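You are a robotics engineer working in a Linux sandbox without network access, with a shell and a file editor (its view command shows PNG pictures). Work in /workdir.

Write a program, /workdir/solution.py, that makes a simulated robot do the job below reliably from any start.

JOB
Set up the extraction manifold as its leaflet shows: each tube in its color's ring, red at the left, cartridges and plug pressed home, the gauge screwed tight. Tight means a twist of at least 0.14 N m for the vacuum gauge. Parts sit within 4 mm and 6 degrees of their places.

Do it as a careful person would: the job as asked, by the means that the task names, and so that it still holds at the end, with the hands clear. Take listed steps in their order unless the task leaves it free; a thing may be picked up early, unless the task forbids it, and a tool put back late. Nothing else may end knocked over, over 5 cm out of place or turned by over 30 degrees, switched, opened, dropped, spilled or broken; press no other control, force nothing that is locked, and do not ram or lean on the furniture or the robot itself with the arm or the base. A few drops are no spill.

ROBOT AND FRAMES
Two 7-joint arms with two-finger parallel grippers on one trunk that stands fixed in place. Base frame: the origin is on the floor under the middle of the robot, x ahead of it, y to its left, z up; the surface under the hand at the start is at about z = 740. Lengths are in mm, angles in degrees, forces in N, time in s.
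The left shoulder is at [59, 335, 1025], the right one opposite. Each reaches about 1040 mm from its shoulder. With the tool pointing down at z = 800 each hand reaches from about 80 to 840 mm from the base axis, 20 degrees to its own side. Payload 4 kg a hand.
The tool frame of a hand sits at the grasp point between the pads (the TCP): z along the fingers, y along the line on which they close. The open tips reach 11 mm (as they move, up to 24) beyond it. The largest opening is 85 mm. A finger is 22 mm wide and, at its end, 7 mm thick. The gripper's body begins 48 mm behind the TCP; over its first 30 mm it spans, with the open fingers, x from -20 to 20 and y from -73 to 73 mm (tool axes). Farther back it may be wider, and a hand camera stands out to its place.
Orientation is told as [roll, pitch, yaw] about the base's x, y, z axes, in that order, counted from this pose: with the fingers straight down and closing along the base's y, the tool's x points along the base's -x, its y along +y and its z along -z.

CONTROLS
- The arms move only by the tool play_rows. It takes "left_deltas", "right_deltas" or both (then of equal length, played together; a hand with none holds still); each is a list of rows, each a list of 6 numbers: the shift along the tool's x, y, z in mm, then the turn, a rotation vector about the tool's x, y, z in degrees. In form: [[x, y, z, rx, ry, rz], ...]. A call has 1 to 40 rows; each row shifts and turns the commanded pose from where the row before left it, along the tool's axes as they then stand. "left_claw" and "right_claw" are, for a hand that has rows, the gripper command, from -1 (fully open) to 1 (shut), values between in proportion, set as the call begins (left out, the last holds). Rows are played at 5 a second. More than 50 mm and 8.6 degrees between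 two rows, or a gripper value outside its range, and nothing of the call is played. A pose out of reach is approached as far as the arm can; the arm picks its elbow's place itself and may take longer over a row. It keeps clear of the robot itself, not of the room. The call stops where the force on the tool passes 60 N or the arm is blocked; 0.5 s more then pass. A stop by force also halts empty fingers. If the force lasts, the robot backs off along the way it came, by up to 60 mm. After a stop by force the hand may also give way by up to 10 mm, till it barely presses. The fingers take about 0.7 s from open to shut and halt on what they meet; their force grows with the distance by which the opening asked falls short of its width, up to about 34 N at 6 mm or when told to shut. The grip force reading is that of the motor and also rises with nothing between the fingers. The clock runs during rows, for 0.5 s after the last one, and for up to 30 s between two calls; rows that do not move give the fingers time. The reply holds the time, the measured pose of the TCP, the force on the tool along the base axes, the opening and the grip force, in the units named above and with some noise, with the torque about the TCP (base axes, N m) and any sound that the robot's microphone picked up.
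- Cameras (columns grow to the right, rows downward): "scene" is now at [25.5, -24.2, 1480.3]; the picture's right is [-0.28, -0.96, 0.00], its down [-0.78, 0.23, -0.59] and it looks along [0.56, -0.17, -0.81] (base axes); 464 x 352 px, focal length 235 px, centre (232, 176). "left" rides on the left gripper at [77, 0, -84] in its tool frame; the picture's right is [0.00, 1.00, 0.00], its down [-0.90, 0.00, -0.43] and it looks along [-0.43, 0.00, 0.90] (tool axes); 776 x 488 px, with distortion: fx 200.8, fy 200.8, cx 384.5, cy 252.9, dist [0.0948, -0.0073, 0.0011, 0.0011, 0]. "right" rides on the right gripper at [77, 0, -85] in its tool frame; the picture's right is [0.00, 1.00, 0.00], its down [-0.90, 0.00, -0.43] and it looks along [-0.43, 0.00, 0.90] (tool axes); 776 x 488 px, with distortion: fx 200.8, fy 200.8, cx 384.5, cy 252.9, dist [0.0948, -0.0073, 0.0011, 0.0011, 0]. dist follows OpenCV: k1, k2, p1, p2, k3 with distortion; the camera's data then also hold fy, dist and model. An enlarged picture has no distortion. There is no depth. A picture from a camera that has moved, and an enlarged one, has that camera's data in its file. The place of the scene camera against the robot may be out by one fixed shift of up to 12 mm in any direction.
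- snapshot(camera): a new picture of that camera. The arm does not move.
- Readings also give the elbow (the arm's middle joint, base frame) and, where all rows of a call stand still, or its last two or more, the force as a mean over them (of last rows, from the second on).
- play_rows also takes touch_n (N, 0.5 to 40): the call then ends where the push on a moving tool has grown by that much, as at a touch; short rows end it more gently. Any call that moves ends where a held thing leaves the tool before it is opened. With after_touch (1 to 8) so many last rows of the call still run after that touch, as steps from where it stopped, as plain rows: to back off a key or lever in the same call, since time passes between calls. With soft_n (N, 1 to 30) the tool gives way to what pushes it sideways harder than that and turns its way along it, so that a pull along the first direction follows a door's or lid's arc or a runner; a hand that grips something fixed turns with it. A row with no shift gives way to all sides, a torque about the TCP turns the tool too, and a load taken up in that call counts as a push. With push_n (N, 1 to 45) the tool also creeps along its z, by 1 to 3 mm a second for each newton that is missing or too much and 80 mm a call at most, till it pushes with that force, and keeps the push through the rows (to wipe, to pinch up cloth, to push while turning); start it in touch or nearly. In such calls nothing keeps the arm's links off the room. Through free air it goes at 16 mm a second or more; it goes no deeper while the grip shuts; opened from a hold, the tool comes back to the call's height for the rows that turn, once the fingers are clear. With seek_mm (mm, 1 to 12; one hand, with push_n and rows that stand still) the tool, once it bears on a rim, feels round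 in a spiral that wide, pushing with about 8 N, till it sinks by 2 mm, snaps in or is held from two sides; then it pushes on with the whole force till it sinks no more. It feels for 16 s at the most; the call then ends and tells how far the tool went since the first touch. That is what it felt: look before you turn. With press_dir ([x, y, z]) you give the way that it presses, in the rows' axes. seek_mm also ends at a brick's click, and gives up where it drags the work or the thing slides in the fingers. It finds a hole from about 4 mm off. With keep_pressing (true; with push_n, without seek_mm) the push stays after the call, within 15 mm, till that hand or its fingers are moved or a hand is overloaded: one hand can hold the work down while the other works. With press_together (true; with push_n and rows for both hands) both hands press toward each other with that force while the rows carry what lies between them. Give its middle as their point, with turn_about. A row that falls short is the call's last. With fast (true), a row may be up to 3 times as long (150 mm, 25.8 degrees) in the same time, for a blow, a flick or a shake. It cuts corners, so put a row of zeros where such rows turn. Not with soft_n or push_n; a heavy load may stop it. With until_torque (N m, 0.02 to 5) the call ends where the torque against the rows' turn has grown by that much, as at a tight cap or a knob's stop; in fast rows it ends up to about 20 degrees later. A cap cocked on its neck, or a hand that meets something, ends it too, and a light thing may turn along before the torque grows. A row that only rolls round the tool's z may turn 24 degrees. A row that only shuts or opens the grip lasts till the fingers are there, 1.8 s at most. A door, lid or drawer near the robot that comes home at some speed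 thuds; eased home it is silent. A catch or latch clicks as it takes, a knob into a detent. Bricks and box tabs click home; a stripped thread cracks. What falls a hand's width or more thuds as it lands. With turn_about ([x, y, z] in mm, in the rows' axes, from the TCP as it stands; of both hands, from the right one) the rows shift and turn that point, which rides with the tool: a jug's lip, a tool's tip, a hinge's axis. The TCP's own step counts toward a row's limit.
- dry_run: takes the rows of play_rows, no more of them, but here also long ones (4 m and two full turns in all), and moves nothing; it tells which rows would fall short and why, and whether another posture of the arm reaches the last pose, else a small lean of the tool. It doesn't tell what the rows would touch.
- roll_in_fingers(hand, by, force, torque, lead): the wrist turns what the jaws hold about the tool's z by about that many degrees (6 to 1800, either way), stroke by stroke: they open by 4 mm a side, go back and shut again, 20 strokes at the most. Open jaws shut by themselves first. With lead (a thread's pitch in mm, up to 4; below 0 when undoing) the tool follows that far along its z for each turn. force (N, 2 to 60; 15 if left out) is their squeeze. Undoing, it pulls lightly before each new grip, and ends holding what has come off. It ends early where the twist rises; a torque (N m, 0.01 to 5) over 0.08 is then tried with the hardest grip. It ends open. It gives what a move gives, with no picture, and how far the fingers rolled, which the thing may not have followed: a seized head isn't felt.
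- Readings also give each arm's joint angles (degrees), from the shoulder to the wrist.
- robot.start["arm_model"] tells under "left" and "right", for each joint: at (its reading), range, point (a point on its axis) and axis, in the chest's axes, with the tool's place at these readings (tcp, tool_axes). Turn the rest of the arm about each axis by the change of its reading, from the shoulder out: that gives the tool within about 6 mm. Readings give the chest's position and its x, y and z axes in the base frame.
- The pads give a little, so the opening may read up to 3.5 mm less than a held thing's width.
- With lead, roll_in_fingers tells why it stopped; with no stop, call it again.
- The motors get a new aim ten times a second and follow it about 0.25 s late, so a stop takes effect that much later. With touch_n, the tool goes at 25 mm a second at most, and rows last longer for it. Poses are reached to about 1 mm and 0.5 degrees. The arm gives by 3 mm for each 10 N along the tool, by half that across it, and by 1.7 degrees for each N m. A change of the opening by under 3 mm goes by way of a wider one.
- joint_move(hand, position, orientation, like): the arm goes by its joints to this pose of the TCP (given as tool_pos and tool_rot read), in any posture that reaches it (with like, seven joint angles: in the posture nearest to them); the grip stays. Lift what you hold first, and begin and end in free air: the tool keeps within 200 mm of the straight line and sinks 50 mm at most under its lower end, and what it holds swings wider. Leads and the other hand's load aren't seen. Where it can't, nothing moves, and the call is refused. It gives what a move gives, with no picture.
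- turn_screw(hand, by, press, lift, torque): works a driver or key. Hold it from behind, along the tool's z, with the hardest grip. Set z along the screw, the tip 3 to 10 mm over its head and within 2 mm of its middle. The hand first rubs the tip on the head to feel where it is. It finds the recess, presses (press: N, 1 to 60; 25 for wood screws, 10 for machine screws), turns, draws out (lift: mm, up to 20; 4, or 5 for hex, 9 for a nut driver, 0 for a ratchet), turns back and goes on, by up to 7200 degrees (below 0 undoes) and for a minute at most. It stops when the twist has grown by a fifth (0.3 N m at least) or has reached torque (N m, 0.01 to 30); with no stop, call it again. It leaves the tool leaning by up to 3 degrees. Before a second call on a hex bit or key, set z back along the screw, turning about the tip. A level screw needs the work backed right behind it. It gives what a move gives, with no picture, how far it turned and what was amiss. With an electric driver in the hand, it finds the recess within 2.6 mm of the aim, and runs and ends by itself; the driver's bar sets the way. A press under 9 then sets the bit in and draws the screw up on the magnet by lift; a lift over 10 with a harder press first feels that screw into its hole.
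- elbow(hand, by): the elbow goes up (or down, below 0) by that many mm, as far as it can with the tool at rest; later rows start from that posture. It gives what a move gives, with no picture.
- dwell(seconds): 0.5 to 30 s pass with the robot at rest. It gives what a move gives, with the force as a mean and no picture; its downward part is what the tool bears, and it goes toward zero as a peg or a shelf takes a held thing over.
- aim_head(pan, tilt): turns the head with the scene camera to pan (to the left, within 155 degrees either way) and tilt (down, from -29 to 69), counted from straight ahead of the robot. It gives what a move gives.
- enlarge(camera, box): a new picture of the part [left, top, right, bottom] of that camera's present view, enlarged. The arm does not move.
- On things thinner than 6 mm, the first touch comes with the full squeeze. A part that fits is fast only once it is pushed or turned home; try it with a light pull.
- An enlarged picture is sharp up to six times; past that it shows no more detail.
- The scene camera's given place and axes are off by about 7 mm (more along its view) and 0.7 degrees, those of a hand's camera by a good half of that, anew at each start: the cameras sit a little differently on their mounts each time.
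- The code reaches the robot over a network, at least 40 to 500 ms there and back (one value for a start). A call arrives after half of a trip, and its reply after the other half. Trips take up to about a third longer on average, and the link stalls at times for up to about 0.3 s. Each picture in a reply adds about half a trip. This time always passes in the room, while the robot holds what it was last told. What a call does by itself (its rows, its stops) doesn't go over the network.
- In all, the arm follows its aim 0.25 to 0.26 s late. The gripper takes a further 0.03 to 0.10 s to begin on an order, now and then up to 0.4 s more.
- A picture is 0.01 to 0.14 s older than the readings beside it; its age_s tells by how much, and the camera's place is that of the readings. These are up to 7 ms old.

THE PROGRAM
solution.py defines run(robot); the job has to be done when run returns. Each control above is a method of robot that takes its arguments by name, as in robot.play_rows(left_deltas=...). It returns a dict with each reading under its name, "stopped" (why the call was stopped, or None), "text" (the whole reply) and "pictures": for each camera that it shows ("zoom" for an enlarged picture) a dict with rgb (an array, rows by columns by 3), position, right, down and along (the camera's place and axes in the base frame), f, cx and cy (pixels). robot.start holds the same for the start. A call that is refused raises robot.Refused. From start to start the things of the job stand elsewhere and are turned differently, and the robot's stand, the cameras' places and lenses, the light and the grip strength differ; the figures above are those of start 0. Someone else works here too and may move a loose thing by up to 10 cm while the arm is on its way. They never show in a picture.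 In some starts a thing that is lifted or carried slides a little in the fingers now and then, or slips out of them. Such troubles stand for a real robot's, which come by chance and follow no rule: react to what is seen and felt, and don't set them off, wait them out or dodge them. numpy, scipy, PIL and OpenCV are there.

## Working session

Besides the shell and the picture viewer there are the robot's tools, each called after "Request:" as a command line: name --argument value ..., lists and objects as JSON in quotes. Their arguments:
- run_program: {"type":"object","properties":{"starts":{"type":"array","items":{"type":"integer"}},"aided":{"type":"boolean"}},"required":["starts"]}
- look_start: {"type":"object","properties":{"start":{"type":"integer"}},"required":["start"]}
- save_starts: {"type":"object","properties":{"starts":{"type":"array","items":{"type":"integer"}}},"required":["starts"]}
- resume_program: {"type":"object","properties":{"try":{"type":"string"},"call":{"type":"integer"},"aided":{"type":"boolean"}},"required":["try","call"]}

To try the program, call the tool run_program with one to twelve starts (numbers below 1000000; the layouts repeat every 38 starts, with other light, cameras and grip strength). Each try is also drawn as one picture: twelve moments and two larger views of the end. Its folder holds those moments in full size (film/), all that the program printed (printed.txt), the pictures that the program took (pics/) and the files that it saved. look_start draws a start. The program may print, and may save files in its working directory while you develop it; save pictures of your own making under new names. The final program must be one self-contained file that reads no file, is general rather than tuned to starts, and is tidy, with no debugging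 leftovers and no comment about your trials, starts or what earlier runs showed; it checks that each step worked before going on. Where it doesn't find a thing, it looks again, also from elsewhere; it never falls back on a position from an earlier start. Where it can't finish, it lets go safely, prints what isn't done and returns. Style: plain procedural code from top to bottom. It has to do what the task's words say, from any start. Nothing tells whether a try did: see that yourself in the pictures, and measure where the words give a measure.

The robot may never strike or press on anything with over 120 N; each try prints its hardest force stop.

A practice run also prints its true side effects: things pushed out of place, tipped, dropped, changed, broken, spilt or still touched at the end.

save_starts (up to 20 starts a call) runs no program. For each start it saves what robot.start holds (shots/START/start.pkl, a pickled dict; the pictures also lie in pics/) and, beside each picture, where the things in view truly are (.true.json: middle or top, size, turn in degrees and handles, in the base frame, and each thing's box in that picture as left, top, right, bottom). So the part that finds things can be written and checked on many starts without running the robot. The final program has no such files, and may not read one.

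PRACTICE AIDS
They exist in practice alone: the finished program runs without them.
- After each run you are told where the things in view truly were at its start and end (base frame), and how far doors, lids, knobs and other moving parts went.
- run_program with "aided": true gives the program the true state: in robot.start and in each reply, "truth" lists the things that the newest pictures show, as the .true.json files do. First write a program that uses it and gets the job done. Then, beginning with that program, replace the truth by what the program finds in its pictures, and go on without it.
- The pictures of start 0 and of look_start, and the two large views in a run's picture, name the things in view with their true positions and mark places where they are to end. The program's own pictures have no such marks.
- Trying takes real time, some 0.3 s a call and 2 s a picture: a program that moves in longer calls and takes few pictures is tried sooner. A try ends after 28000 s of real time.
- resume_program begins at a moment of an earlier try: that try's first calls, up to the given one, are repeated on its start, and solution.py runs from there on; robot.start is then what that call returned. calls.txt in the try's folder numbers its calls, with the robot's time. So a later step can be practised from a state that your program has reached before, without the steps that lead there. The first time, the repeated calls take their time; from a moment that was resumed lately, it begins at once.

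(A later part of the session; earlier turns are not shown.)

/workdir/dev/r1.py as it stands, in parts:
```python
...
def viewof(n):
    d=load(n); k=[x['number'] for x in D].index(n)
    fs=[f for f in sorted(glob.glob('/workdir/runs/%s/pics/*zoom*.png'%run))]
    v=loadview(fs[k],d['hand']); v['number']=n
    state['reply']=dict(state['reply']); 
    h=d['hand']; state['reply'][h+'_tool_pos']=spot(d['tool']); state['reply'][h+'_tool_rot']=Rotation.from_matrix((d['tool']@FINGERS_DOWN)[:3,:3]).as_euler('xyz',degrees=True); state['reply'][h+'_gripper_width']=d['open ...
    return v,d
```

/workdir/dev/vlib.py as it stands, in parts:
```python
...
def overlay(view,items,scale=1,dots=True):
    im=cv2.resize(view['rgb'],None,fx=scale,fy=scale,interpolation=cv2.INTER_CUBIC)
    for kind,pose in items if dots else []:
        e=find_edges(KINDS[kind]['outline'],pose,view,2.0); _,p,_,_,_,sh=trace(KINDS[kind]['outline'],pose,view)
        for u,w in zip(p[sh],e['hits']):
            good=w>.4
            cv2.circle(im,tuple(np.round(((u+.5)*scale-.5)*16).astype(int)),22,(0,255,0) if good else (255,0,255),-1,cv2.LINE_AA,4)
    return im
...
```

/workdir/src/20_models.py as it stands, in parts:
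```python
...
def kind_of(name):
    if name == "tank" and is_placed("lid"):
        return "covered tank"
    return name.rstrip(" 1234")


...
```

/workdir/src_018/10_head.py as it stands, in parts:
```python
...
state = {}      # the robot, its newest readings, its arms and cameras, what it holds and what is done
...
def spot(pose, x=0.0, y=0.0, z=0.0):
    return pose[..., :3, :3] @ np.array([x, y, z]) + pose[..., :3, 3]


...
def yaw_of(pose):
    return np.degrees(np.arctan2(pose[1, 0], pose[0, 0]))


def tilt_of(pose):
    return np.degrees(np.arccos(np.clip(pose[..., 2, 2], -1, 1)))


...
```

Request:
run_program --starts '[22,27,1]' --aided true

```text
start 22: the program ran to its end; ended at 757 s after 311 calls; force stops 0; side effects: none; picture: runs/020_start22/film.png
truly, at the start (base frame, mm): glass manifold tank middle [471.0, -206.0, 788.0], turned 10.0 degrees; tube rack middle [614.0, -528.0, 780.0], turned -43.0 degrees; manifold lid middle [712.0, -293.0, 767.0], turned 107.0 degrees; red collection tube middle [625.0, 23.0, 782.0], turned -84.0 degrees; yellow collection tube middle [538.0, 14.0, 782.0], turned -84.0 degrees; green collection tube middle [669.0, 27.0, 782.0], turned -84.0 degrees; blue collection tube middle [582.0, 18.0, 782.0], turned -84.0 degrees; extraction cartridge middle [488.0, -103.0, 749.0], turned -95.0 degrees; extraction cartridge middle [588.0, -28.0, 782.0], turned -84.0 degrees; extraction cartridge middle [678.0, -124.0, 749.0], turned 21.0 degrees; extraction cartridge middle [691.0, -32.0, 753.0], turned -35.0 degrees; vacuum gauge middle [719.0, 33.0, 770.0], turned -84.0 degrees; vent plug middle [741.0, -164.0, 754.0], turned 174.0 degrees; parts holder middle [632.0, -1.0, 756.0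], turned -84.0 degrees
truly, at the end (base frame, mm): glass manifold tank middle [471.0, -206.0, 788.0], turned 10.0 degrees; tube rack middle [444.0, -212.0, 794.0], turned 10.0 degrees; manifold lid middle [446.0, -210.0, 844.0], turned -170.0 degrees; red collection tube middle [387.0, -221.0, 795.0], turned 106.0 degrees; yellow collection tube middle [424.0, -215.0, 795.0], turned -119.0 degrees; green collection tube middle [462.0, -209.0, 795.0], turned -119.0 degrees; blue collection tube middle [500.0, -202.0, 795.0], turned -164.0 degrees; extraction cartridge middle [488.0, -103.0, 749.0], turned -95.0 degrees; extraction cartridge middle [466.0, -206.0, 899.0], turned -80.0 degrees; extraction cartridge middle [194.0, -112.0, 54.0], turned -67.0 degrees; extraction cartridge middle [250.0, -231.0, 748.0], turned 122.0 degrees; vacuum gauge middle [720.0, 33.0, 770.0], turned -84.0 degrees; vent plug middle [741.0, -164.0, 754.0], turned 174.0 degrees; blue t-shirt middle [518.0, 508.0, 784.0], its own corners (two of the hem, then the upper outer ends) [[612.0, 516.0, 744.0], [507.0, 488.0, 742.0], [598.0, 636.0, 752.0], [587.0, 448.0, 741.0]], the middle of its top edge [407.0, 540.0, 744.0], 12% lying open; parts holder middle [633.0, -1.0, 756.0], turned -84.0 degrees
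Trying again: the lid is not where it was.
Trying again: the cartridge 3 has slipped out of the fingers.
Trying again: the arm was held up on its way.
Trying again: the fingers did not get hold of the cartridge 3.
Trying again: the cartridge 4 has slid in the fingers.
Trying again: the cartridge 4 does not go in.
Trying again: the cartridge 4 has slid in the fingers.
Trying again: the cartridge 4 does not go in.
Trying again: the cartridge 4 has slid in the fingers.
Trying again: the cartridge 4 has slid in the fingers.
Not done: the cartridge 1 in its place, the cartridge 3 in its place, the cartridge 4 in its place, the plug in its place, the gauge in its place, the gauge screwed tight.

start 27: the program ran to its end; ended at 1745 s after 741 calls; force stops 0; side effects: none; picture: runs/020_start27/film.png
truly, at the start (base frame, mm): glass manifold tank middle [444.0, -112.0, 788.0], turned -162.0 degrees; tube rack middle [514.0, -374.0, 780.0], turned -70.0 degrees; manifold lid middle [665.0, -90.0, 767.0], turned -90.0 degrees; red collection tube middle [605.0, 148.0, 782.0], turned -90.0 degrees; yellow collection tube middle [517.0, 148.0, 782.0], turned -90.0 degrees; green collection tube middle [649.0, 148.0, 782.0], turned -90.0 degrees; blue collection tube middle [561.0, 148.0, 782.0], turned -90.0 degrees; extraction cartridge middle [414.0, 28.0, 749.0], turned -149.0 degrees; extraction cartridge middle [586.0, 97.0, 782.0], turned -122.0 degrees; extraction cartridge middle [619.0, 44.0, 749.0], turned -100.0 degrees; extraction cartridge middle [651.0, 102.0, 782.0], turned -90.0 degrees; vacuum gauge middle [705.0, 167.0, 763.0], turned -139.0 degrees; vent plug middle [735.0, 15.0, 754.0], turned 141.0 degrees; parts holder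 middle [609.0, 124.0, 756.0], turned -90.0 degrees; manifold leaflet middle [867.0, -187.0, 873.0], turned -88.0 degrees
truly, at the end (base frame, mm): glass manifold tank middle [444.0, -112.0, 788.0], turned -161.0 degrees; tube rack middle [471.0, -102.0, 794.0], turned -161.0 degrees; manifold lid middle [470.0, -103.0, 844.0], turned -162.0 degrees; red collection tube middle [526.0, -83.0, 795.0], turned -101.0 degrees; yellow collection tube middle [489.0, -96.0, 795.0], turned -116.0 degrees; green collection tube middle [452.0, -107.0, 795.0], turned 35.0 degrees; blue collection tube middle [417.0, -120.0, 795.0], turned 3.0 degrees; extraction cartridge middle [488.0, -98.0, 899.0], turned -174.0 degrees; extraction cartridge middle [524.0, -86.0, 899.0], turned -148.0 degrees; extraction cartridge middle [452.0, -109.0, 899.0], turned -155.0 degrees; extraction cartridge middle [416.0, -121.0, 899.0], turned -57.0 degrees; vacuum gauge middle [334.0, -121.0, 800.0], turned 139.0 degrees; vent plug middle [351.0, -171.0, 796.0], turned 114.0 degrees; cover nut middle [575.0, -622.0, 847.0], turned -90.0 degrees; pump head cover middle [575.0, -680.0, 838.0], turned -90.0 degrees; rotor spider middle [569.0, -680.0, 833.0], turned -90.0 degrees
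Trying again: the green tube has slid in the fingers.
Trying again: the rack is not in sight.
Trying again: the rack is not in sight.
Trying again: the rack is not in sight.
Trying again: the rack is not in sight.
Trying again: the rack is not in sight.
Trying again: the rack is not in sight.
Trying again: the rack is not in sight.
Trying again: the rack is not in sight.
Trying again: the rack is not in sight.
Not done: the rack in its place, the red tube in its place, the yellow tube in its place, the green tube in its place, the blue tube in its place, the lid in its place, the cartridge 1 in its place, the cartridge 2 in its place, the cartridge 3 in its place, the cartridge 4 in its place, the plug in its place, the gauge in its place, the gauge screwed tight.

start 1: the program ran to its end; ended at 2167 s after 796 calls; force stops 0; side effects: none; picture: runs/020_start1/film.png
truly, at the start (base frame, mm): glass manifold tank middle [574.0, -142.0, 788.0], turned -58.0 degrees; tube rack middle [560.0, -423.0, 780.0], turned -34.0 degrees; manifold lid middle [736.0, -61.0, 767.0], turned 91.0 degrees; red collection tube middle [648.0, 155.0, 782.0], turned -90.0 degrees; yellow collection tube middle [560.0, 154.0, 782.0], turned -90.0 degrees; green collection tube middle [692.0, 155.0, 782.0], turned -90.0 degrees; blue collection tube middle [604.0, 154.0, 782.0], turned -90.0 degrees; extraction cartridge middle [375.0, 27.0, 749.0], turned -117.0 degrees; extraction cartridge middle [594.0, 27.0, 749.0], turned 89.0 degrees; extraction cartridge middle [650.0, 109.0, 782.0], turned -90.0 degrees; extraction cartridge middle [694.0, 109.0, 782.0], turned -90.0 degrees; vacuum gauge middle [730.0, 232.0, 758.0], turned -122.0 degrees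; vent plug middle [742.0, 106.0, 765.0], turned -90.0 degrees; parts holder middle [652.0, 131.0, 756.0], turned -90.0 degrees
truly, at the end (base frame, mm): glass manifold tank middle [574.0, -142.0, 788.0], turned -58.0 degrees; tube rack middle [561.0, -120.0, 794.0], turned -58.0 degrees; manifold lid middle [559.0, -119.0, 844.0], turned 122.0 degrees; red collection tube middle [531.0, -72.0, 795.0], turned -42.0 degrees; yellow collection tube middle [551.0, -104.0, 795.0], turned -102.0 degrees; green collection tube middle [572.0, -136.0, 795.0], turned -43.0 degrees; blue collection tube middle [592.0, -169.0, 795.0], turned -163.0 degrees; extraction cartridge middle [529.0, -71.0, 899.0], turned 57.0 degrees; extraction cartridge middle [569.0, -135.0, 899.0], turned 121.0 degrees; extraction cartridge middle [590.0, -167.0, 899.0], turned -118.0 degrees; extraction cartridge middle [549.0, -103.0, 899.0], turned -118.0 degrees; vacuum gauge middle [610.0, -246.0, 800.0], turned -31.0 degrees; vent plug middle [654.0, -219.0, 796.0], turned -74.0 degrees; cover nut middle [625.0, -622.0, 847.0], turned -90.0 degrees; pump head cover middle [625.0, -680.0, 838.0], turned -90.0 degrees; rotor spider middle [619.0, -680.0, 833.0], turned -90.0 degrees
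Trying again: the lid is not where it was.
Trying again: the plug does not go in.
Trying again: the gauge is not in sight.
Trying again: the rack is not in sight.
Trying again: the rack is not in sight.
Trying again: the rack is not in sight.
Trying again: the rack is not in sight.
Trying again: the rack is not in sight.
Trying again: the rack is not in sight.
Trying again: the rack is not in sight.
Trying again: the rack is not in sight.
Trying again: the rack is not in sight.
Not done: the rack in its place, the red tube in its place, the yellow tube in its place, the green tube in its place, the blue tube in its place, the lid in its place, the cartridge 1 in its place, the cartridge 2 in its place, the cartridge 3 in its place, the cartridge 4 in its place, the plug in its place, the gauge in its place, the gauge screwed tight.
```

```bash
cd /workdir; grep -v -e '^  ' -e route -e 'put cost' -e '^\[[0-9 ]*\] refresh' -e '\]     \[' runs/020_start22/log.txt | cut -c1-200 | awk 'NR>0' | sed -n 1,200p
```

```text
[18 44] search red tube [(1.07, [626.0, 22.0, 796.0]), (1.07, [626.0, 22.0, 796.0]), (1.02, [626.0, 22.0, 796.0]), (1.01, [626.0, 23.0, 796.0]), (0.75, [625.0, 22.0, 816.0]), (0.72, [569.0, -483.0, 82
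[18 44] search yellow tube [(1.07, [539.0, 14.0, 796.0]), (1.03, [539.0, 14.0, 796.0]), (0.67, [578.0, -219.0, 779.0]), (0.65, [573.0, -215.0, 781.0]), (0.64, [574.0, -220.0, 781.0]), (0.64, [564.0, -
[18 44] search green tube [(1.04, [670.0, 27.0, 796.0]), (1.01, [670.0, 27.0, 796.0]), (1.01, [669.0, 27.0, 796.0]), (0.95, [669.0, 27.0, 796.0]), (0.94, [632.0, -535.0, 785.0]), (0.78, [670.0, 28.0, 
[18 44] search blue tube [(0.99, [582.0, 18.0, 796.0]), (0.97, [582.0, 18.0, 796.0]), (0.88, [582.0, 18.0, 796.0]), (0.82, [582.0, 18.0, 796.0]), (0.76, [582.0, 18.0, 816.0]), (0.42, [579.0, 16.0, 804
[18 44] search cartridge [(1.03, [475.0, -102.0, 750.0]), (1.02, [591.0, -28.0, 795.0]), (0.97, [683.0, -138.0, 750.0]), (0.9, [683.0, -43.0, 753.0]), (0.88, [588.0, -31.0, 796.0]), (0.84, [589.0, -25
[18 44] search plug [(1.13, [741.0, -164.0, 760.0]), (1.13, [741.0, -164.0, 760.0]), (1.13, [741.0, -164.0, 760.0]), (1.12, [741.0, -164.0, 760.0]), (1.12, [741.0, -164.0, 760.0]), (1.12, [741.0, -164
[18 44] search gauge [(0.87, [719.0, 32.0, 776.0]), (0.87, [719.0, 32.0, 776.0]), (0.87, [719.0, 32.0, 776.0]), (0.31, [571.0, -153.0, 778.0]), (0.26, [591.0, -222.0, 782.0]), (0.25, [579.0, -233.0, 7
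[18 44] survey 0 missing [] 
[18 44] PICK rack right cost 3.0 w 24.0 tilt 0 part [ 613.5 -528.8  740. ] pitch -0
[23 66] track rack 1.08 0.97 [ 0.4  0.  -0. ] 23
[25 71] at rack [-0.3  0.8 -0.4 -0.2  0.   0.1] [-0.3  1.   0.2] opening 36.0
[26 73] grip 23.9 19.7 [ 0.1 -0.9  0.8]
[31 80] held rack 1.01 [75  9 21 63 74 75 69 50 30  3] 0 [ 0.3  0.3 -0.4 -0.1 -3.  -0.2] 31
[31 80] track tank 1.12 0.50 [0.5 0.2 0. ] 31
[34 91]   ! [] stopped in row 22 (right hand): the force on the tool changed by as much as was asked; the commanded pose now 
[34 91] lowered 0.8 off [ 0.1 -0.5] [-0.2  0.4 -0.6] True
[38 95] confirm rack 1.07 0.99 [-1.3 -0.1 -0.1  0.1  0.6  0.2] 38
[38 95] PICK red tube right cost 2.5 w 16.0 tilt 10 part [626.4  22.3 744.8] pitch -10
[43 109] track red tube 1.35 1.00 [-2.1  0.3  0. ] 43
[45 114] at red tube [ 0.   1.4  0.  -0.   0.1 -0. ] [ 0.6 -0.6 -0.7] opening 28.0
[46 116] grip 16.0 19.6 [-0.7 -0.7 -0.1]
[51 129] held held red tube 1.28 [38  2 11 29 37 30 27 15  8 12] 0 [ 0.1  0.2  0.1  0.3  0.1 -0. ] 51
[51 129] track rack 1.09 0.73 [ 0.6 -0.3 -0. ] 51
[54 139]   ! [] stopped in row 21 (right hand): the force on the tool changed by as much as was asked; the commanded pose now 
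[54 139] lowered -0.2 off [-0.4  0.3] [-0.8  0.1  0.9] True
[58 143] confirm red tube 1.22 1.00 [-0.5 -0.5  0.4  0.   0.4 -0. ] 58
[58 143] PICK yellow tube right cost 1.8 w 16.0 tilt 0 part [538.7  14.  744.8] pitch 0
[63 156] track yellow tube 1.29 1.00 [-1.4 -0.5  0. ] 63
[65 162] at yellow tube [ 0.7 -0.3 -1.3  0.1  0.1 -0. ] [ 0.2  0.1 -0.7] opening 28.0
[66 163] grip 15.8 19.5 [-0.2  0.5  0.9]
[71 172] held held yellow tube 1.15 [32  3  5 11 14 29 28 20  6 13] 0 [-0.4  0.1  0.6 -0.1 -0.2 -0. ] 71
[71 172] track rack 1.09 0.56 [-1.5 -0.1  0. ] 71
[74 182]   ! [] stopped in row 22 (right hand): the force on the tool changed by as much as was asked; the commanded pose now 
[74 182] lowered -1.1 off [-0.5 -0.4] [0.  0.1 0.1] True
[78 186] confirm yellow tube 0.97 1.00 [-0.8  0.3 -1.5  0.3  0.6 -0. ] 78
[78 186] PICK green tube right cost 2.0 w 16.0 tilt 10 part [670.   26.9 745. ] pitch -10
[83 194] track green tube 1.35 1.00 [-2.   0.4  0. ] 83
[85 199] at green tube [-0.5  0.7 -0.3  0.1  0.2  0.1] [ 0.3 -0.1  0.4] opening 28.0
[86 200] grip 15.9 20.0 [ 0.  -1.  -0.1]
[91 208] held held green tube 1.00 [27 10  5 15 25 28 26 18 17  9] 0 [-0.1 -0.3  0.3  0.4 -0.4 -0.1] 91
[91 208] track rack 1.08 0.63 [-0.3  0.3  0. ] 91
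[94 219]   ! [] stopped in row 21 (right hand): the force on the tool changed by as much as was asked; the commanded pose now 
[94 219] lowered 0.2 off [ 0.2 -0.1] [-0.3 -0.6  0.7] True
[98 223] confirm green tube 1.04 1.00 [ 0.1  0.4 -0.2  0.2 -0.   0. ] 98
[98 223] PICK blue tube right cost 2.2 w 16.0 tilt 10 part [582.3  18.3 744.8] pitch -10
[103 231] track blue tube 1.30 1.00 [-0.4  0.6  0. ] 103
[105 236] at blue tube [ 0.5  0.8 -0.4 -0.2 -0.1  0.2] [-0.1 -0.2 -0.2] opening 28.0
[106 237] grip 16.1 20.0 [-0.3 -0.6  0.3]
[111 245] held held blue tube 1.10 [31  8 17 23 30 25 25 21 17 16] 0 [ 0.5  0.1  0.2  0.3 -0.2 -0.1] 111
[111 245] track rack 0.99 0.32 [ 2.1  0.3 -0. ] 111
[114 256]   ! [] stopped in row 22 (right hand): the force on the tool changed by as much as was asked; the commanded pose now 
[114 256] lowered -0.5 off [-0.1 -0.8] [-0.4 -0.1  0.6] True
[118 259] confirm blue tube 0.99 1.00 [ 0.4 -0.2  0.6 -0.3  0.4 -0. ] 118
[118 259] PICK lid right cost 0.7 w 26.0 tilt 0 part [ 711.8 -293.   740.6] pitch 0
[123 267] track lid 1.09 0.85 [ 0.2 -0.5  0. ] 123
[125 272] at lid [-0.7  0.4  0.4  0.   0.2  0.1] [0.8 0.  0. ] opening 38.0
[126 273] grip 25.9 19.6 [-0.2  0.1  1. ]
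[131 283] held lid 0.77 [45 12 14 12 43 45 41 26 12  3] 0 [-0.3  0.3  0.1 -0.1 -0.3  0. ] 131
[131 283] track tank 1.09 0.38 [0.2 0.4 0. ] 131
[134 291]   ! [] stopped in row 19 (right hand): the force on the tool changed by as much as was asked; the commanded pose now 
[134 291] lowered 1.2 off [ 0.6 -0.4] [-0.5  0.1 -1.1] True
[138 295] confirm lid 1.10 0.85 [-0.8  0.1  0.4 -0.1  0.1  0.3] 138
[138 295] PICK cartridge 2 right cost 2.4 w 15.6 tilt 41 part [590.4 -27.7 744. ] pitch -40
[143 309] track cartridge 2 1.11 1.00 [-1.1 -0.6  0. ] 143
[145 314] at cartridge 2 [-0.4 -0.3  0.5  0.1 -0.1  0. ] [-0.2 -0.5  0.2] opening 27.6
[146 315] grip 15.4 19.8 [-1.7  0.   1.1]
[150 321] held cartridge 0.97 [17 11 12 13 15 17 14 15 11 12] 5 [ 0.2  0.2  0.2 -0.   1.8  0. ] 150
[150 321] track lid 1.11 0.87 [ 0.1 -1.5 -0. ] 150
[153 330]   ! [] stopped in row 14 (right hand): the force on the tool changed by as much as was asked; the commanded pose now 
[153 330] lowered 6.8 off [0.4 0.1] [ 0.  -0.6 -0.1] True
[154 333]   ! ['heard: snap'] 
[154 333] pressed 13 {} [ 471.4 -220.8  923.1] [-3.  0. 12.] None
[157 335] eased 0.0 [-2.4 -0.8  2.9]
[161 340] confirm cartridge 2 1.07 1.00 [-0.   1.5 -0.3  1.2  0.3 -0. ] 161
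[161 340] PICK cartridge 3 right cost 3.1 w 15.6 tilt 27 part [665.5 -90.  747.6] pitch -60
[165 353] track cartridge 3 1.39 1.00 [0.2 0.2 0. ] 165
[167 359] at cartridge 3 [ 1.2  0.3 -0.7 -0.1 -0.   0.1] [ 0.  -0.2 -0.7] opening 27.6
[168 361] grip 15.7 19.7 [-0.2 -0.4  3.8]
[173 375] held cartridge 1.05 [ 7 16 15 12 20 20 20 21 18 13] 5 [ 1.6 -0.2  2.9  0.2  4.1 -0.2] 173
[173 375] track lid 0.61 0.17 [-0.1 -0.7 -0. ] 173
[173 375] SETBACK the lid is not where it was
[182 401] survey 0 missing [] 
[186 407] held cartridge 1.03 [20 14 13 13 15 17 20 19 19 15] 0 [ 0.5  0.1  0.3 -0.   1.   0. ] 186
[186 407] track lid 0.14 0.04 [ 0.9 -2.2 -0. ] 186
[189 419]   ! [] stopped in row 21 (right hand): the force on the tool changed by as much as was asked; the commanded pose now 
[189 419] lowered -2.7 off [-0.2  0.5] [0.2 1.3 1. ] True
[190 422] pressed 13 {} [ 399.  -240.7  914.7] [-0.1  2.4  0.9] None
[190 422] eased 0.0 [-0.1  2.4  0.9]
[191 432]   ! ['heard: thud'] stopped in row 10 (right hand): it sank and bears again, or is held from two sides; the commanded pose is now 
[191 432] SETBACK the cartridge 3 has slipped out of the fingers
[192 433]   ! [] stopped (right hand): the held thing left the tool; the commanded pose is now the measured one
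[192 433] SETBACK the arm was held up on its way
[210 483] search cartridge [(0.98, [475.0, -102.0, 749.0]), (0.96, [475.0, -102.0, 749.0]), (0.92, [475.0, -102.0, 749.0]), (0.91, [685.0, -43.0, 752.0]), (0.77, [476.0, -102.0, 753.0]), (0.75, [685.0
[210 483] survey 0 missing ['cartridge 3'] 
[231 541] search cartridge [(0.97, [475.0, -103.0, 750.0]), (0.96, [475.0, -102.0, 750.0]), (0.91, [685.0, -43.0, 752.0]), (0.88, [475.0, -102.0, 750.0]), (0.71, [685.0, -42.0, 753.0]), (0.68, [473.0,
[231 541] survey 1 missing [] 
[231 541] PICK cartridge 3 right cost 5.0 w 22.0 tilt 27 part [ 525.8 -106.5  745.9] pitch -50
[236 557] track cartridge 3 0.73 1.00 [-0.3 -0.6  0. ] 236
[238 562] at cartridge 3 [ 1.  -0.6 -0.1 -0.1  0.1  0. ] [ 0.  -0.3 -0.3] opening 34.0
[239 564] grip 0.1 16.5 [ 0.9 -0.1  0.9]
[242 568] SETBACK the fingers did not get hold of the cartridge 3
[262 620] survey 0 missing [] 
[262 620] PICK cartridge 4 right cost 5.9 w 22.0 tilt 43 part [714.4  -1.6 752.8] pitch -50
[267 637] track cartridge 4 1.37 1.00 [-0.3  0.6 -0. ] 267
[269 642] at cartridge 4 [ 0.5  0.9 -0.3  0.   0.2 -0.1] [ 0.2 -0.5 -0.2] opening 34.0
[270 643] grip 21.7 20.0 [ 0.3 -0.4 -0.5]
[275 657] held cartridge 1.04 [17 10 15 16 18 19 17 15 13  7] 5 [ 6.3 -0.2 -5.7  0.1 -0.8 -0.1] 275
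[275 657] track lid 1.10 0.44 [ 1.1 -1.6 -0. ] 275
[275 657] SETBACK the cartridge 4 has slid in the fingers
[277 660] held cartridge 1.04 [20 13 12 18 19 19 20 17 17 14] 5 [-0.2 -0.  -0.7  0.  -0.4 -0. ] 277
[277 660] track lid 1.06 0.75 [-1.8 -0.2  0. ] 277
[280 669]   ! [] stopped in row 11 (right hand): the force on the tool changed by as much as was asked; the commanded pose now 
[280 669] lowered 10.4 off [ 0.4 -1. ] [ 0.  -0.1  0.2] True
[281 672] pressed 13 {} [ 387.3 -234.5  952.9] [-1.1 -0.7 13.1] None
[284 674] eased 0.6 [-0.3  0.8  1.3]
[285 691] pressed 16 {'seek_mm': 4} [ 391.2 -232.6  949.3] [-1.9  0.7  8.2] None
[286 692] eased 0.4 [-0.7  0.6  2.8]
[287 696] SETBACK the cartridge 4 does not go in
[289 698] held cartridge 1.00 [ 2  9 11 14 17 16 18 10 11  9] 6 [-2.9  0.2 -0.6 -0.1  8.8  0.2] 289
[289 698] track lid 1.05 0.72 [ 0.6 -0.1 -0. ] 289
[289 698] SETBACK the cartridge 4 has slid in the fingers
[291 700] held cartridge 0.97 [17 10 12 17 18 16 15 11  9  5] 0 [ 0.8  0.   1.2  0.  -2.8 -0. ] 291
[291 700] track lid 0.62 0.17 [ 0.9  0.  -0. ] 291
[294 710]   ! [] stopped in row 20 (right hand): the force on the tool changed by as much as was asked; the commanded pose now 
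[294 710] lowered 0.2 off [-0.6 -0.4] [-1.2 -0.5  0.4] True
[295 713] pressed 13 {} [ 394.8 -233.7  940. ] [ 0.3  0.1 13. ] None
[298 715] eased 0.3 [-0.3  1.1  0.9]
[299 731] pressed 16 {'seek_mm': 4} [ 394.4 -241.5  882.9] [ 2.8 -1.4 10.5] None
[301 732] eased 0.1 [ 1.8 -0.3  0.8]
[302 739] SETBACK the cartridge 4 does not go in
[304 740] held cartridge 0.49 [-6  4  3  0  0 -6  1  0  0  2] 2 [  1.2  -0.1 -15.1   0.  -25.9  -0. ] 304
[304 740] track lid 0.99 0.27 [-1.6  0.  -0. ] 304
[304 740] SETBACK the cartridge 4 has slid in the fingers
[307 747] held cartridge 1.23 [-1 38 39 19 12  7  6  4  1  2] 2 [-14.4  -0.1  14.   -0.2 -34.6   0. ] 307
[307 747] track lid 1.13 0.89 [-0.6  2.3 -0. ] 307
[307 747] SETBACK the cartridge 4 has slid in the fingers
[308 754]   ! [] stopped in row 6 (right hand): the force on the tool changed by as much as was asked; the commanded pose now l
[311 757] END cpu 49 7 None
```

```bash
cd /workdir; cat dev/r1.py dev/vlib.py dev/mont.py; ls runs/020_start22/pics | head -80 | tr '\n' ' '; sed -n 183,195p runs/020_start22/calls.txt | cut -c1-330
```

```text
exec(open('/workdir/dev/vlib.py').read())
run=sys.argv[1]
D=pickle.load(open('/workdir/runs/%s/dumps.pkl'%run,'rb'))
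reset(int(run.split('start')[1]))
def load(n):
    d=[d for d in D if d['number']==n][0]
    things.clear(); things.update(d['things']); state.update(d['state']); return d
def pics(n):
    return [f for f in sorted(glob.glob('/workdir/runs/%s/pics/*.png'%run))]
def viewof(n):
    d=load(n); k=[x['number'] for x in D].index(n)
    fs=[f for f in sorted(glob.glob('/workdir/runs/%s/pics/*zoom*.png'%run))]
    v=loadview(fs[k],d['hand']); v['number']=n
    state['reply']=dict(state['reply']); 
    h=d['hand']; state['reply'][h+'_tool_pos']=spot(d['tool']); state['reply'][h+'_tool_rot']=Rotation.from_matrix((d['tool']@FINGERS_DOWN)[:3,:3]).as_euler('xyz',degrees=True); state['reply'][h+'_gripper_width']=d['opening']
    return v,d
import sys,glob,json,pickle,time
sys.path.insert(0,'/workdir')
from dev.truth import truth
from PIL import Image
for f in sorted(glob.glob('/workdir/src/*.py')): exec(compile(open(f).read(),f,'exec'))
np.set_printoptions(suppress=True,precision=2,linewidth=200)
VERBOSE=[False]
def log(*a):
    if VERBOSE[0]: print(*a)
def note_fit(*a): pass
def loadview(f,hand):
    d=json.load(open(f[:-4]+'.json')); d['rgb']=np.array(Image.open(f).convert('RGB')); v=new_view(hand,d); v['rgb']=d['rgb']; v['file']=f; v['number']=0; return v
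def survey_views(s): return [loadview(f,'right' if i<4 else 'left') for i,f in enumerate(sorted(glob.glob('/workdir/data/s%d/*.png'%s)))]
class Fake: pass
def reset(s=0):
    r=Fake(); r.start=pickle.load(open('/workdir/shots/%d/start.pkl'%(s%38),'rb')); begin(r)
def overlay(view,items,scale=1,dots=True):
    im=cv2.resize(view['rgb'],None,fx=scale,fy=scale,interpolation=cv2.INTER_CUBIC)
    for kind,pose in items if dots else []:
        e=find_edges(KINDS[kind]['outline'],pose,view,2.0); _,p,_,_,_,sh=trace(KINDS[kind]['outline'],pose,view)
        for u,w in zip(p[sh],e['hits']):
            good=w>.4
            cv2.circle(im,tuple(np.round(((u+.5)*scale-.5)*16).astype(int)),22,(0,255,0) if good else (255,0,255),-1,cv2.LINE_AA,4)
    return im
def patch(view,items,centre,rad,size=260,dots=True):
    px,d,_=project(view,np.array(centre,float)); r=rad*view['f']/d; k=size/(2*r)
    M=np.array([[k,0,size/2-k*px[0]],[0,k,size/2-k*px[1]]]); im=cv2.warpAffine(view['rgb'],M,(size,size),flags=cv2.INTER_CUBIC)
    for kind,pose in items if dots else []:
        e=find_edges(KINDS[kind]['outline'],pose,view,2.0); _,p,_,_,_,sh=trace(KINDS[kind]['outline'],pose,view)
        for u,w in zip(p[sh],e['hits']):
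            good=w>.4
            cv2.circle(im,tuple(np.round((M@np.r_[u,1])*16).astype(int)),20,(0,255,0) if good else (255,0,255),-1,cv2.LINE_AA,4)
    return im
STARTS=[3,6,8,12,15,17,22,26,27,30]
import sys
from PIL import Image, ImageDraw
def mont(files, out, cols=3, rot=0, size=None):
    ims=[Image.open(f).convert('RGB').rotate(rot) for f in files]
    if size: ims=[i.resize((size,int(i.height*size/i.width)),Image.LANCZOS) for i in ims]
    W=max(i.width for i in ims); H=max(i.height for i in ims)
    rows=(len(ims)+cols-1)//cols
    im=Image.new('RGB',(W*cols,H*rows))
    for k,i in enumerate(ims):
        ImageDraw.Draw(i).text((3,3),'/'.join(files[k].split('/')[-3::2]),fill=(255,255,0))
        im.paste(i,((k%cols)*W,(k//cols)*H))
    im.save(out)
if __name__=='__main__':
    out,cols,rot,size=sys.argv[1],int(sys.argv[2]),int(sys.argv[3]),int(sys.argv[4])
    mont(sys.argv[5:],out,cols,rot,size or None)
000_left.json 000_left.png 000_right.json 000_right.png 000_scene.json 000_scene.png 004_zoom.json 004_zoom.png 007_zoom.json 007_zoom.png 009_zoom.json 009_zoom.png 012_zoom.json 012_zoom.png 016_zoom.json 016_zoom.png 018_zoom.json 018_zoom.png 021_zoom.json 021_zoom.png 023_zoom.json 023_zoom.png 030_zoom.json 030_zoom.png 040_zoom.json 040_zoom.png 049_zoom.json 049_zoom.png 056_zoom.json 056_zoom.png 067_zoom.json 067_zoom.png 075_zoom.json 075_zoom.png 081_zoom.json 081_zoom.png 091_zoom.json 091_zoom.png 099_zoom.json 099_zoom.png 105_zoom.json 105_zoom.png 114_zoom.json 114_zoom.png 122_zoom.json 122_zoom.png 128_zoom.json 128_zoom.png 137_zoom.json 137_zoom.png 145_zoom.json 145_zoom.png 151_zoom.json 151_zoom.png 160_zoom.json 160_zoom.png 167_zoom.json 167_zoom.png 173_zoom.json 173_zoom.png 181_zoom.json 181_zoom.png 193_zoom.json 193_zoom.png 197_zoom.json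 197_zoom.png 206_zoom.json 206_zoom.png 210_zoom.json 210_zoom.png 212_zoom.json 212_zoom.png 214_zoom.json 214_zoom.png 217_zoom.json 217_zoom.png 221_zoom.json 221_zoom.png 231_zoom.json 231_zoom.png 183 404.1 s joint_move
184 405.8 s joint_move
185 407.4 s joint_move
186 407.4 s enlarge
187 409.5 s play_rows
188 414.3 s play_rows
189 419.3 s play_rows
190 421.9 s play_rows
191 431.9 s play_rows
192 432.9 s joint_move
193 434.2 s joint_move
194 444.0 s joint_move
195 444.1 s enlarge
```

```bash
cd /workdir; cat > dev/sh.py <<'E'
# sh.py run n1 n2 ... : overlays of fits, montage -> /tmp/m.png ; prints truth vs belief
exec(open('/workdir/dev/r1.py').read())
ims=[]
for a in sys.argv[2:]:
    n=int(a); v,d=viewof(n)
    items=[(("held "*("tube" in nm and nm==state["held"]))+kind_of(nm),p) for nm,p in d['fits']]
    im=overlay(v,items); cv2.putText(im,str(n),(5,20),0,0.7,(255,255,0),2); ims.append(im)
H=max(i.shape[0] for i in ims); W=max(i.shape[1] for i in ims); cols=2 if len(ims)>1 else 1
out=np.zeros((H*((len(ims)+cols-1)//cols),W*cols,3),np.uint8)
for k,i in enumerate(ims): out[k//cols*H:k//cols*H+i.shape[0],k%cols*W:k%cols*W+i.shape[1]]=i
Image.fromarray(out).save('/tmp/m.png'); print(out.shape)
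E
python dev/sh.py 020_start22 173 186 289 291; python - <<'E'
import sys; sys.argv=['','020_start22']
exec(open('/workdir/dev/r1.py').read())
for n in (173,186,275,277,289,291,304):
    v,d=viewof(n); nm=state['held']; f=dict(d['fits'])
    print(n,nm,'fit mid',spot(f[nm],z=37.5),'tilt %.1f'%tilt_of(f[nm]), 'lid', spot(f['lid']), yaw_of(f['lid']))
    for t in d['truth']:
        if 'cartridge' in t['name'] and t['centre'][2]>930 or 'lid' in t['name']: print('    ',t['name'],t['centre'],t['yaw'],t.get('tilt'))
E
```

```text
(974, 1552, 3)
173 cartridge 3 fit mid [ 349.77 -240.68 1004.79] tilt 4.2 lid [ 446.22 -212.84  817.  ] -171.55934812203574
     manifold lid [446.0, -210.0, 844.0] -170.0 0
     extraction cartridge [347.0, -236.0, 1007.0] -154.0 7
186 cartridge 3 fit mid [ 348.97 -238.55 1007.99] tilt 0.6 lid [ 446.65 -212.57  816.99] -170.20470113041327
     manifold lid [446.0, -210.0, 844.0] -170.0 0
     extraction cartridge [347.0, -233.0, 1012.0] -154.0 12
275 cartridge 4 fit mid [ 433.18 -207.37 1006.52] tilt 1.0 lid [ 446.1 -211.4  816.9] -170.52196133671092
     manifold lid [445.0, -210.0, 844.0] -170.0 0
     extraction cartridge [431.0, -201.0, 1007.0] -141.0 5
277 cartridge 4 fit mid [ 344.97 -217.17 1007.65] tilt 0.7 lid [ 444.29 -211.6   816.91] -170.20732606267737
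     manifold lid [445.0, -210.0, 844.0] -170.0 0
     extraction cartridge [346.0, -210.0, 1008.0] -171.0 4
289 cartridge 4 fit mid [ 343.91 -233.71 1011.14] tilt 8.3 lid [ 444.88 -211.66  816.89] -170.41010609426849
     manifold lid [445.0, -210.0, 844.0] -170.0 0
     extraction cartridge [342.0, -224.0, 1012.0] -155.0 2
291 cartridge 4 fit mid [ 429.12 -201.24 1006.48] tilt 2.9 lid [ 445.83 -211.62  816.89] -171.1658681498079
     manifold lid [445.0, -210.0, 844.0] -170.0 0
     extraction cartridge [426.0, -194.0, 1008.0] -141.0 10
304 cartridge 4 fit mid [ 430.27 -201.49 1020.24] tilt 26.0 lid [ 444.23 -211.59  816.89] -171.03489930858058
     manifold lid [444.0, -210.0, 844.0] -170.0 0
     extraction cartridge [416.0, -171.0, 1031.0] -148.0 62
```

View /tmp/m.png

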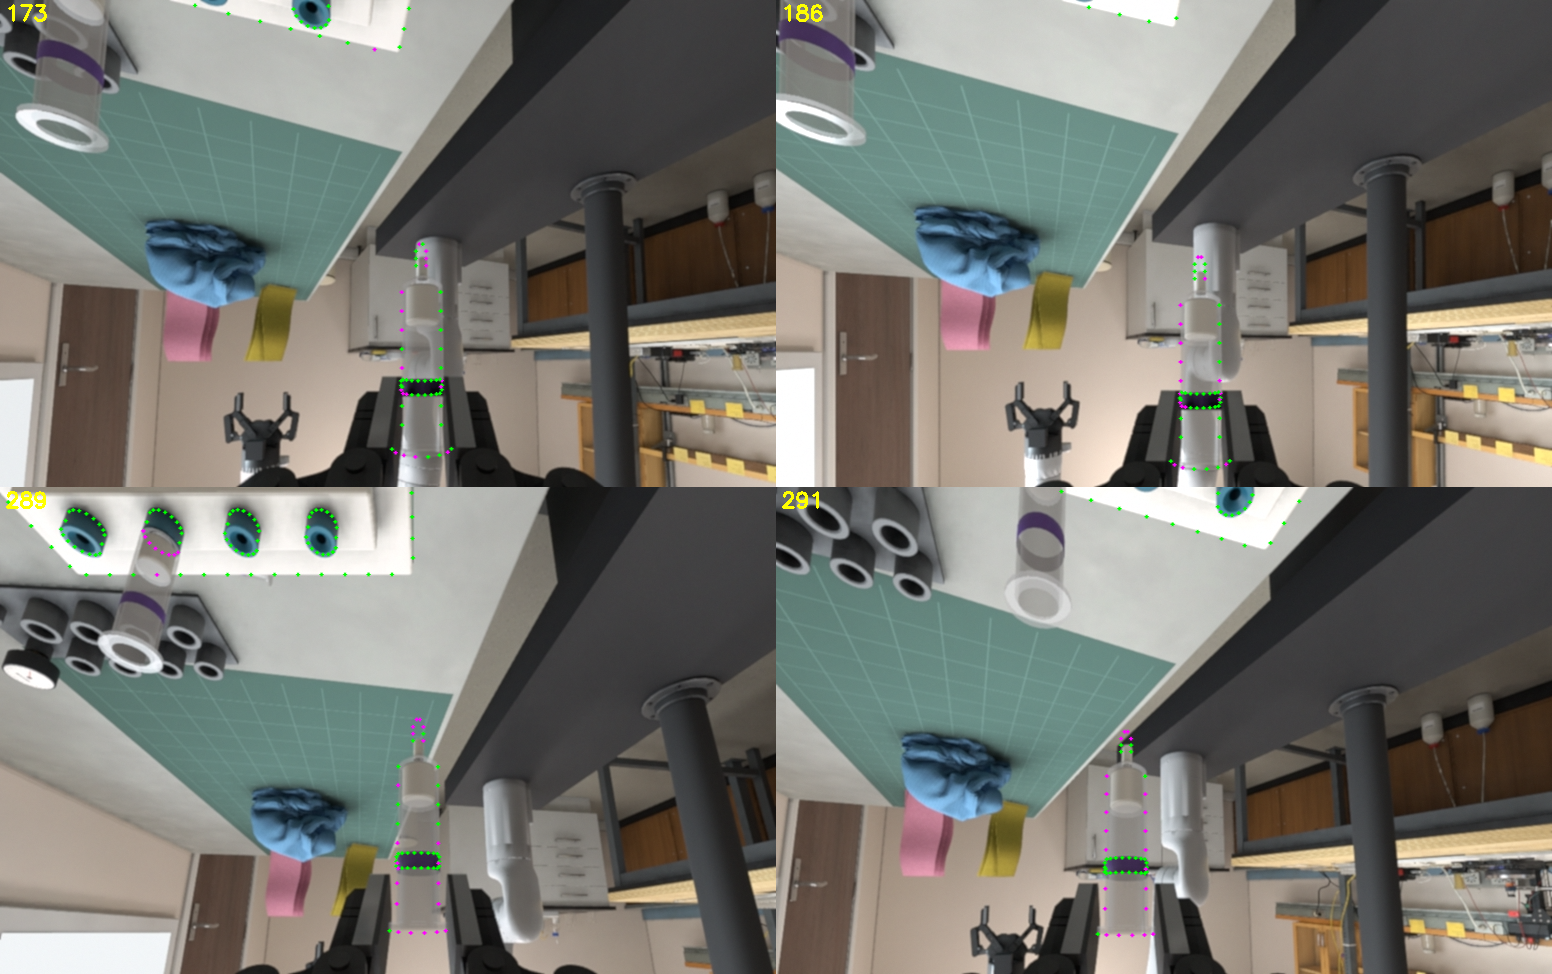

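```bash
cd /workdir
for s in 27 1; do f=runs/020_start$s/log.txt; n=$(grep -n 'rack is not in sight' $f | head -1 | cut -d: -f1); head -$n $f | grep -e PICK -e lowered -e pressed -e heard -e SETB -e twist -e STROKES -e 'refresh' -e '\]     \[' -e 'held ' | awk '/PICK cartridge/{p=1} p' | cut -c1-150 | tail -n 78 | grep -v -e 'refresh .*tube' > /tmp/o$s; done; cat /tmp/o27; echo; tail -62 /tmp/o1
```

```text
[146 316] PICK cartridge 3 right cost 2.3 w 15.6 tilt 38 part [584.6  95.3 744.5] pitch -40
[158 343] held cartridge 1.13 [22 19  3 20 19 23 22 19 15 12] 0 [ 0.2  0.1 -0.1  0.1 -0.3 -0.1] 158
[161 352] lowered 7.4 off [ 0.5 -0.8] [ 0.4 -0.1 -0.8] True
[162 354]   ! ['heard: snap'] 
[162 354] pressed 13 {} [514.5 -76.7 924. ] [-2.5 -0.9 13.5] None
[169 361] PICK cartridge 1 right cost 2.4 w 15.6 tilt 41 part [649.  102.4 744.9] pitch -40
[183 391] held cartridge 1.06 [20 14 16 18 18 20 19 16 13 12] 0 [ 0.3  0.1 -0.2  0.1 -0.1 -0.1] 183
[186 400] lowered 8.1 off [-0.3 -0.6] [ 0.  -0.5 -0.3] True
[187 402]   ! ['heard: snap'] 
[187 402] pressed 13 {} [ 423.6 -134.2  924.6] [-1.  -1.1 12.3] None
[193 408] PICK cartridge 4 right cost 3.4 w 15.6 tilt 37 part [433.7  -4.  747.1] pitch -50
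[208 436] held cartridge 1.15 [22  5 12 16 20 23 19 16 13 13] 0 [ 2.1 -0.   0.2  0.2  0.5 -0.2] 208
[211 444] lowered 7.6 off [ 0.1 -0. ] [ 0.7  0.7 -0.5] True
[212 447]   ! ['heard: snap'] 
[212 447] pressed 13 {} [ 488.2 -115.6  928.1] [-1.4 -2.3 15. ] None
[219 453] PICK cartridge 2 right cost 4.0 w 15.6 tilt 38 part [656.4  37.1 747.1] pitch -50
[234 485] held cartridge 1.03 [19 13 13 16 18 18 13 14 12 11] 0 [ 0.9  0.3  0.6 -0.   0.8 -0. ] 234
[237 494] lowered 7.6 off [-0.2  0.6] [ 1.1  0.4 -0.9] True
[238 496]   ! ['heard: snap'] 
[238 496] pressed 13 {} [ 456.5 -127.8  927.6] [-0.6 -1.6 11.9] None
[244 502] PICK plug left cost 3.7 w 16.0 tilt 10 part [735.4  15.2 740.2] pitch -10
[257 534] held plug 1.10 [14  7 17 14 13 14 14 14 13 12] 0 [ 0.   0.1 -1.7  0.   0.1 -0. ] 257
[260 540] lowered 3.0 off [-0.4  0.3] [-1.6  0.5 -0.7] True
[261 543]   ! ['heard: snap'] 
[261 543] pressed 13 {} [ 347.  -168.5  817.6] [-5.3  5.6 12.9] None
[268 550] PICK gauge left cost 2.1 w 40.0 tilt 10 part [705.7 167.  745.5] pitch -10
[281 574] held gauge 1.25 [39 21 22 29 36 39 37 19 15 12] 0 [ 0.  -0.  -0.1 -0.   1.4  0. ] 281
[284 580] lowered 0.1 off [-0.3 -0. ] [-1.1  2.2 -1. ] True
[288 584] STROKES cost 4.0 left 60 tilt 8
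[372 734] twist 1068 0.172 [-4.3  4.7 10.6]
[379 741] twist 1071 0.167 [-3.3  7.  10.6]
[386 748] twist 1074 0.211 [-3.9  6.  10.6]
[408 801] refresh tank [[0.43, 5.65], [0.34, 5.65]]
[408 801] refresh holder [[1.13, 5.22]]
[408 801]     [610.2 124.2 740.1] tilt 0.0 [-0.  0.  0.] False False
[408 801] refresh lid [[0.66, 4.26], [0.67, 4.26], [0.08, 5.85]]
[408 801]     [ 470.7 -103.   816.9] tilt 0.1 [ 0.4  2.8 -0.1] True False
[408 801] refresh cartridge 1 [[1.13, 2.78]]
[408 801]     [ 417.4 -120.   861.5] tilt 0.7 [1.2 3.6 1. ] False False
[408 801] refresh cartridge 2 [[1.31, 3.04]]
[408 801]     [ 452.2 -110.   860.7] tilt 0.9 [-0.1  1.7  0.2] False False
[408 801] refresh cartridge 3 [[0.98, 4.03]]
[408 801]     [525.3 -86.8 860.6] tilt 1.0 [0.9 1.1 0.1] False False
[408 801] refresh cartridge 4 [[1.19, 4.0]]
[408 801]     [488.8 -98.4 860.3] tilt 0.8 [ 0.4  1.5 -0.1] False False
[408 801] refresh plug [[0.71, 6.0]]
[408 801]     [ 351.1 -169.8  780.6] tilt 1.4 [-0.5  0.8 -0.9] True False
[408 801] refresh gauge [[0.94, 4.66]]
[408 801]     [ 334.5 -120.6  781.9] tilt 0.7 [-0.2 -0.2 -4.7] True False
[428 851] refresh tank [[0.17, 8.72]]
[428 851] refresh holder [[1.13, 9.4]]
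[428 851]     [610.2 124.1 740.1] tilt 0.0 [ 0. -0.  0.] False False
[428 851] refresh rack [[0.04, 9.26], [0.04, 9.27]]
[428 851] refresh lid [[0.66, 8.0], [0.66, 7.99], [0.07, 9.84]]
[428 851]     [ 470.5 -103.2  816.9] tilt 0.1 [-0.1 -0.1 -0. ] False False
[428 851] refresh cartridge 1 [[1.12, 5.35]]
[428 851]     [ 416.4 -120.   860.8] tilt 0.7 [-1.   0.  -0.7] False False
[428 851] refresh cartridge 2 [[1.19, 7.04]]
[428 851]     [ 451.9 -109.9  860.5] tilt 0.7 [-0.3  0.2 -0.2] False False
[428 851] refresh cartridge 3 [[1.05, 8.03]]
[428 851]     [525.6 -85.8 860.6] tilt 0.7 [0.3 1.1 0. ] False False
[428 851] refresh cartridge 4 [[1.13, 8.0]]
[428 851]     [488.8 -98.  860.4] tilt 0.4 [-0.   0.4  0.1] False False
[428 851] refresh plug [[0.81, 9.62]]
[428 851]     [ 350.9 -169.7  780.7] tilt 1.8 [0.  0.4 0.1] False False
[428 851] refresh gauge [[0.94, 7.11]]
[428 851]     [ 334.4 -120.9  781.9] tilt 0.4 [-0.2 -0.1  0.1] False False
[428 851] SETBACK the rack is not in sight

[294 719] SETBACK the gauge is not in sight
[314 780] refresh tank [[0.61, 7.06], [0.61, 7.06]]
[314 780]     [ 559.4 -120.   740.1] tilt 0.0 [-0.4 -0.3  0. ] False False
[314 780] refresh holder [[1.22, 5.1]]
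[314 780]     [652.4 130.3 740.1] tilt 0.0 [ 0.  -0.3  0. ] False False
[314 780] refresh lid [[0.64, 5.39], [0.64, 5.41], [0.11, 5.91]]
[314 780]     [ 558.9 -119.3  816.6] tilt 0.1 [ 0.2 -0.1 -0. ] True True
[314 780] refresh cartridge 1 [[1.03, 4.63]]
[314 780]     [ 568.7 -135.2  860.3] tilt 0.4 [-0.4  0.1  0.1] True True
[314 780] refresh cartridge 2 [[1.02, 4.17]]
[314 780]     [ 547.8 -102.6  860.4] tilt 1.1 [-1.1  0.6  0.3] True True
[314 780] refresh cartridge 3 [[1.19, 5.53]]
[314 780]     [ 589.6 -168.5  860.3] tilt 0.8 [ 0.3 -1.   0.1] True True
[314 780] refresh cartridge 4 [[1.01, 4.0]]
[314 780]     [528.8 -71.5 860.3] tilt 0.3 [ 0.2 -0.5  0.2] True True
[314 780] refresh plug [[1.07, 7.5]]
[314 780]     [ 652.9 -219.3  781.5] tilt 1.0 [-0.3 -0.1 -0.2] True True
[314 780] refresh gauge []
[314 780] PICK gauge right cost 3.3 w 40.0 tilt 40 part [729.8 231.5 739.9] pitch 40
[329 820] held gauge 1.32 [34 26 25 36 35 36 36 36 29 21] 5 [-1.2  0.3  0.7  0.  -3.5 -0. ] 329
[332 829] lowered -2.0 off [ 0.5 -0.7] [ 0.1  0.1 -0.6] True
[336 834] STROKES cost 3.9 right 60 tilt 8
[420 1018] twist 1070 0.109 [-8.5 -8.1 13.5]
[427 1028] twist 1073 0.153 [-8.4 -6.7 13. ]
[434 1037] twist 1076 0.169 [-9.5 -6.8 12.4]
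[441 1046] twist 1079 0.191 [-10.6  -6.5  13.2]
[463 1106] refresh tank [[0.4, 7.14], [0.32, 7.17]]
[463 1106] refresh holder [[1.22, 5.1]]
[463 1106]     [652.5 130.5 740. ] tilt 0.0 [ 0.1  0.2 -0.1] False False
[463 1106] refresh lid [[0.65, 5.5], [0.65, 5.5], [0.12, 6.21]]
[463 1106]     [ 559.2 -119.3  816.6] tilt 0.1 [ 0.4 -0.2 -0. ] True False
[463 1106] refresh cartridge 1 [[1.03, 4.61]]
[463 1106]     [ 569.3 -135.   860.3] tilt 0.5 [0.4 0.1 0.1] False False
[463 1106] refresh cartridge 2 [[1.01, 4.17]]
[463 1106]     [ 548.4 -102.7  860.4] tilt 0.8 [-0.3  0.3  0.3] False False
[463 1106] refresh cartridge 3 [[1.19, 5.53]]
[463 1106]     [ 590.3 -168.2  860.4] tilt 0.6 [ 1.  -0.9  0.2] False False
[463 1106] refresh cartridge 4 [[1.0, 4.0]]
[463 1106]     [528.4 -69.2 860.3] tilt 1.6 [-0.1  1.6  0.3] False False
[463 1106] refresh plug [[1.09, 7.5]]
[463 1106]     [ 653.8 -218.7  781.5] tilt 0.6 [ 0.7  0.3 -0.2] True False
[463 1106] refresh gauge [[0.83, 5.79]]
[463 1106]     [ 610.  -246.3  782.4] tilt 0.9 [ 0.2  0.7 -4.3] True False
[483 1162] refresh tank [[0.27, 9.89]]
[483 1162] refresh holder [[1.18, 9.43]]
[483 1162]     [652.6 130.5 740. ] tilt 0.0 [0.1 0.  0. ] False False
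[483 1162] refresh rack [[0.01, 10.23], [0.02, 10.2]]
[483 1162] refresh lid [[0.65, 9.28], [0.66, 9.29], [0.1, 10.01]]
[483 1162]     [ 559.2 -119.2  816.6] tilt 0.1 [ 0.   0.1 -0. ] False False
[483 1162] refresh cartridge 1 [[1.04, 7.96]]
[483 1162]     [ 569.2 -134.8  860.5] tilt 0.5 [-0.2  0.2  0.2] False False
[483 1162] refresh cartridge 2 [[1.08, 8.15]]
[483 1162]     [ 548.8 -102.5  860.6] tilt 0.6 [0.4 0.1 0.1] False False
[483 1162] refresh cartridge 3 [[1.17, 8.53]]
[483 1162]     [ 590.5 -168.3  860.4] tilt 0.8 [ 0.2 -0.1  0. ] False False
[483 1162] refresh cartridge 4 [[1.06, 8.0]]
[483 1162]     [528.9 -69.9 860.2] tilt 1.0 [ 0.6 -0.7 -0.1] False False
[483 1162] refresh plug [[0.99, 10.54]]
[483 1162]     [ 653.6 -218.4  781.5] tilt 1.4 [-0.3  0.5 -0. ] False False
[483 1162] refresh gauge [[0.83, 8.02]]
[483 1162]     [ 609.9 -246.1  782.4] tilt 1.0 [ 0.   0.6 -0. ] False False
[483 1162] SETBACK the rack is not in sight
```

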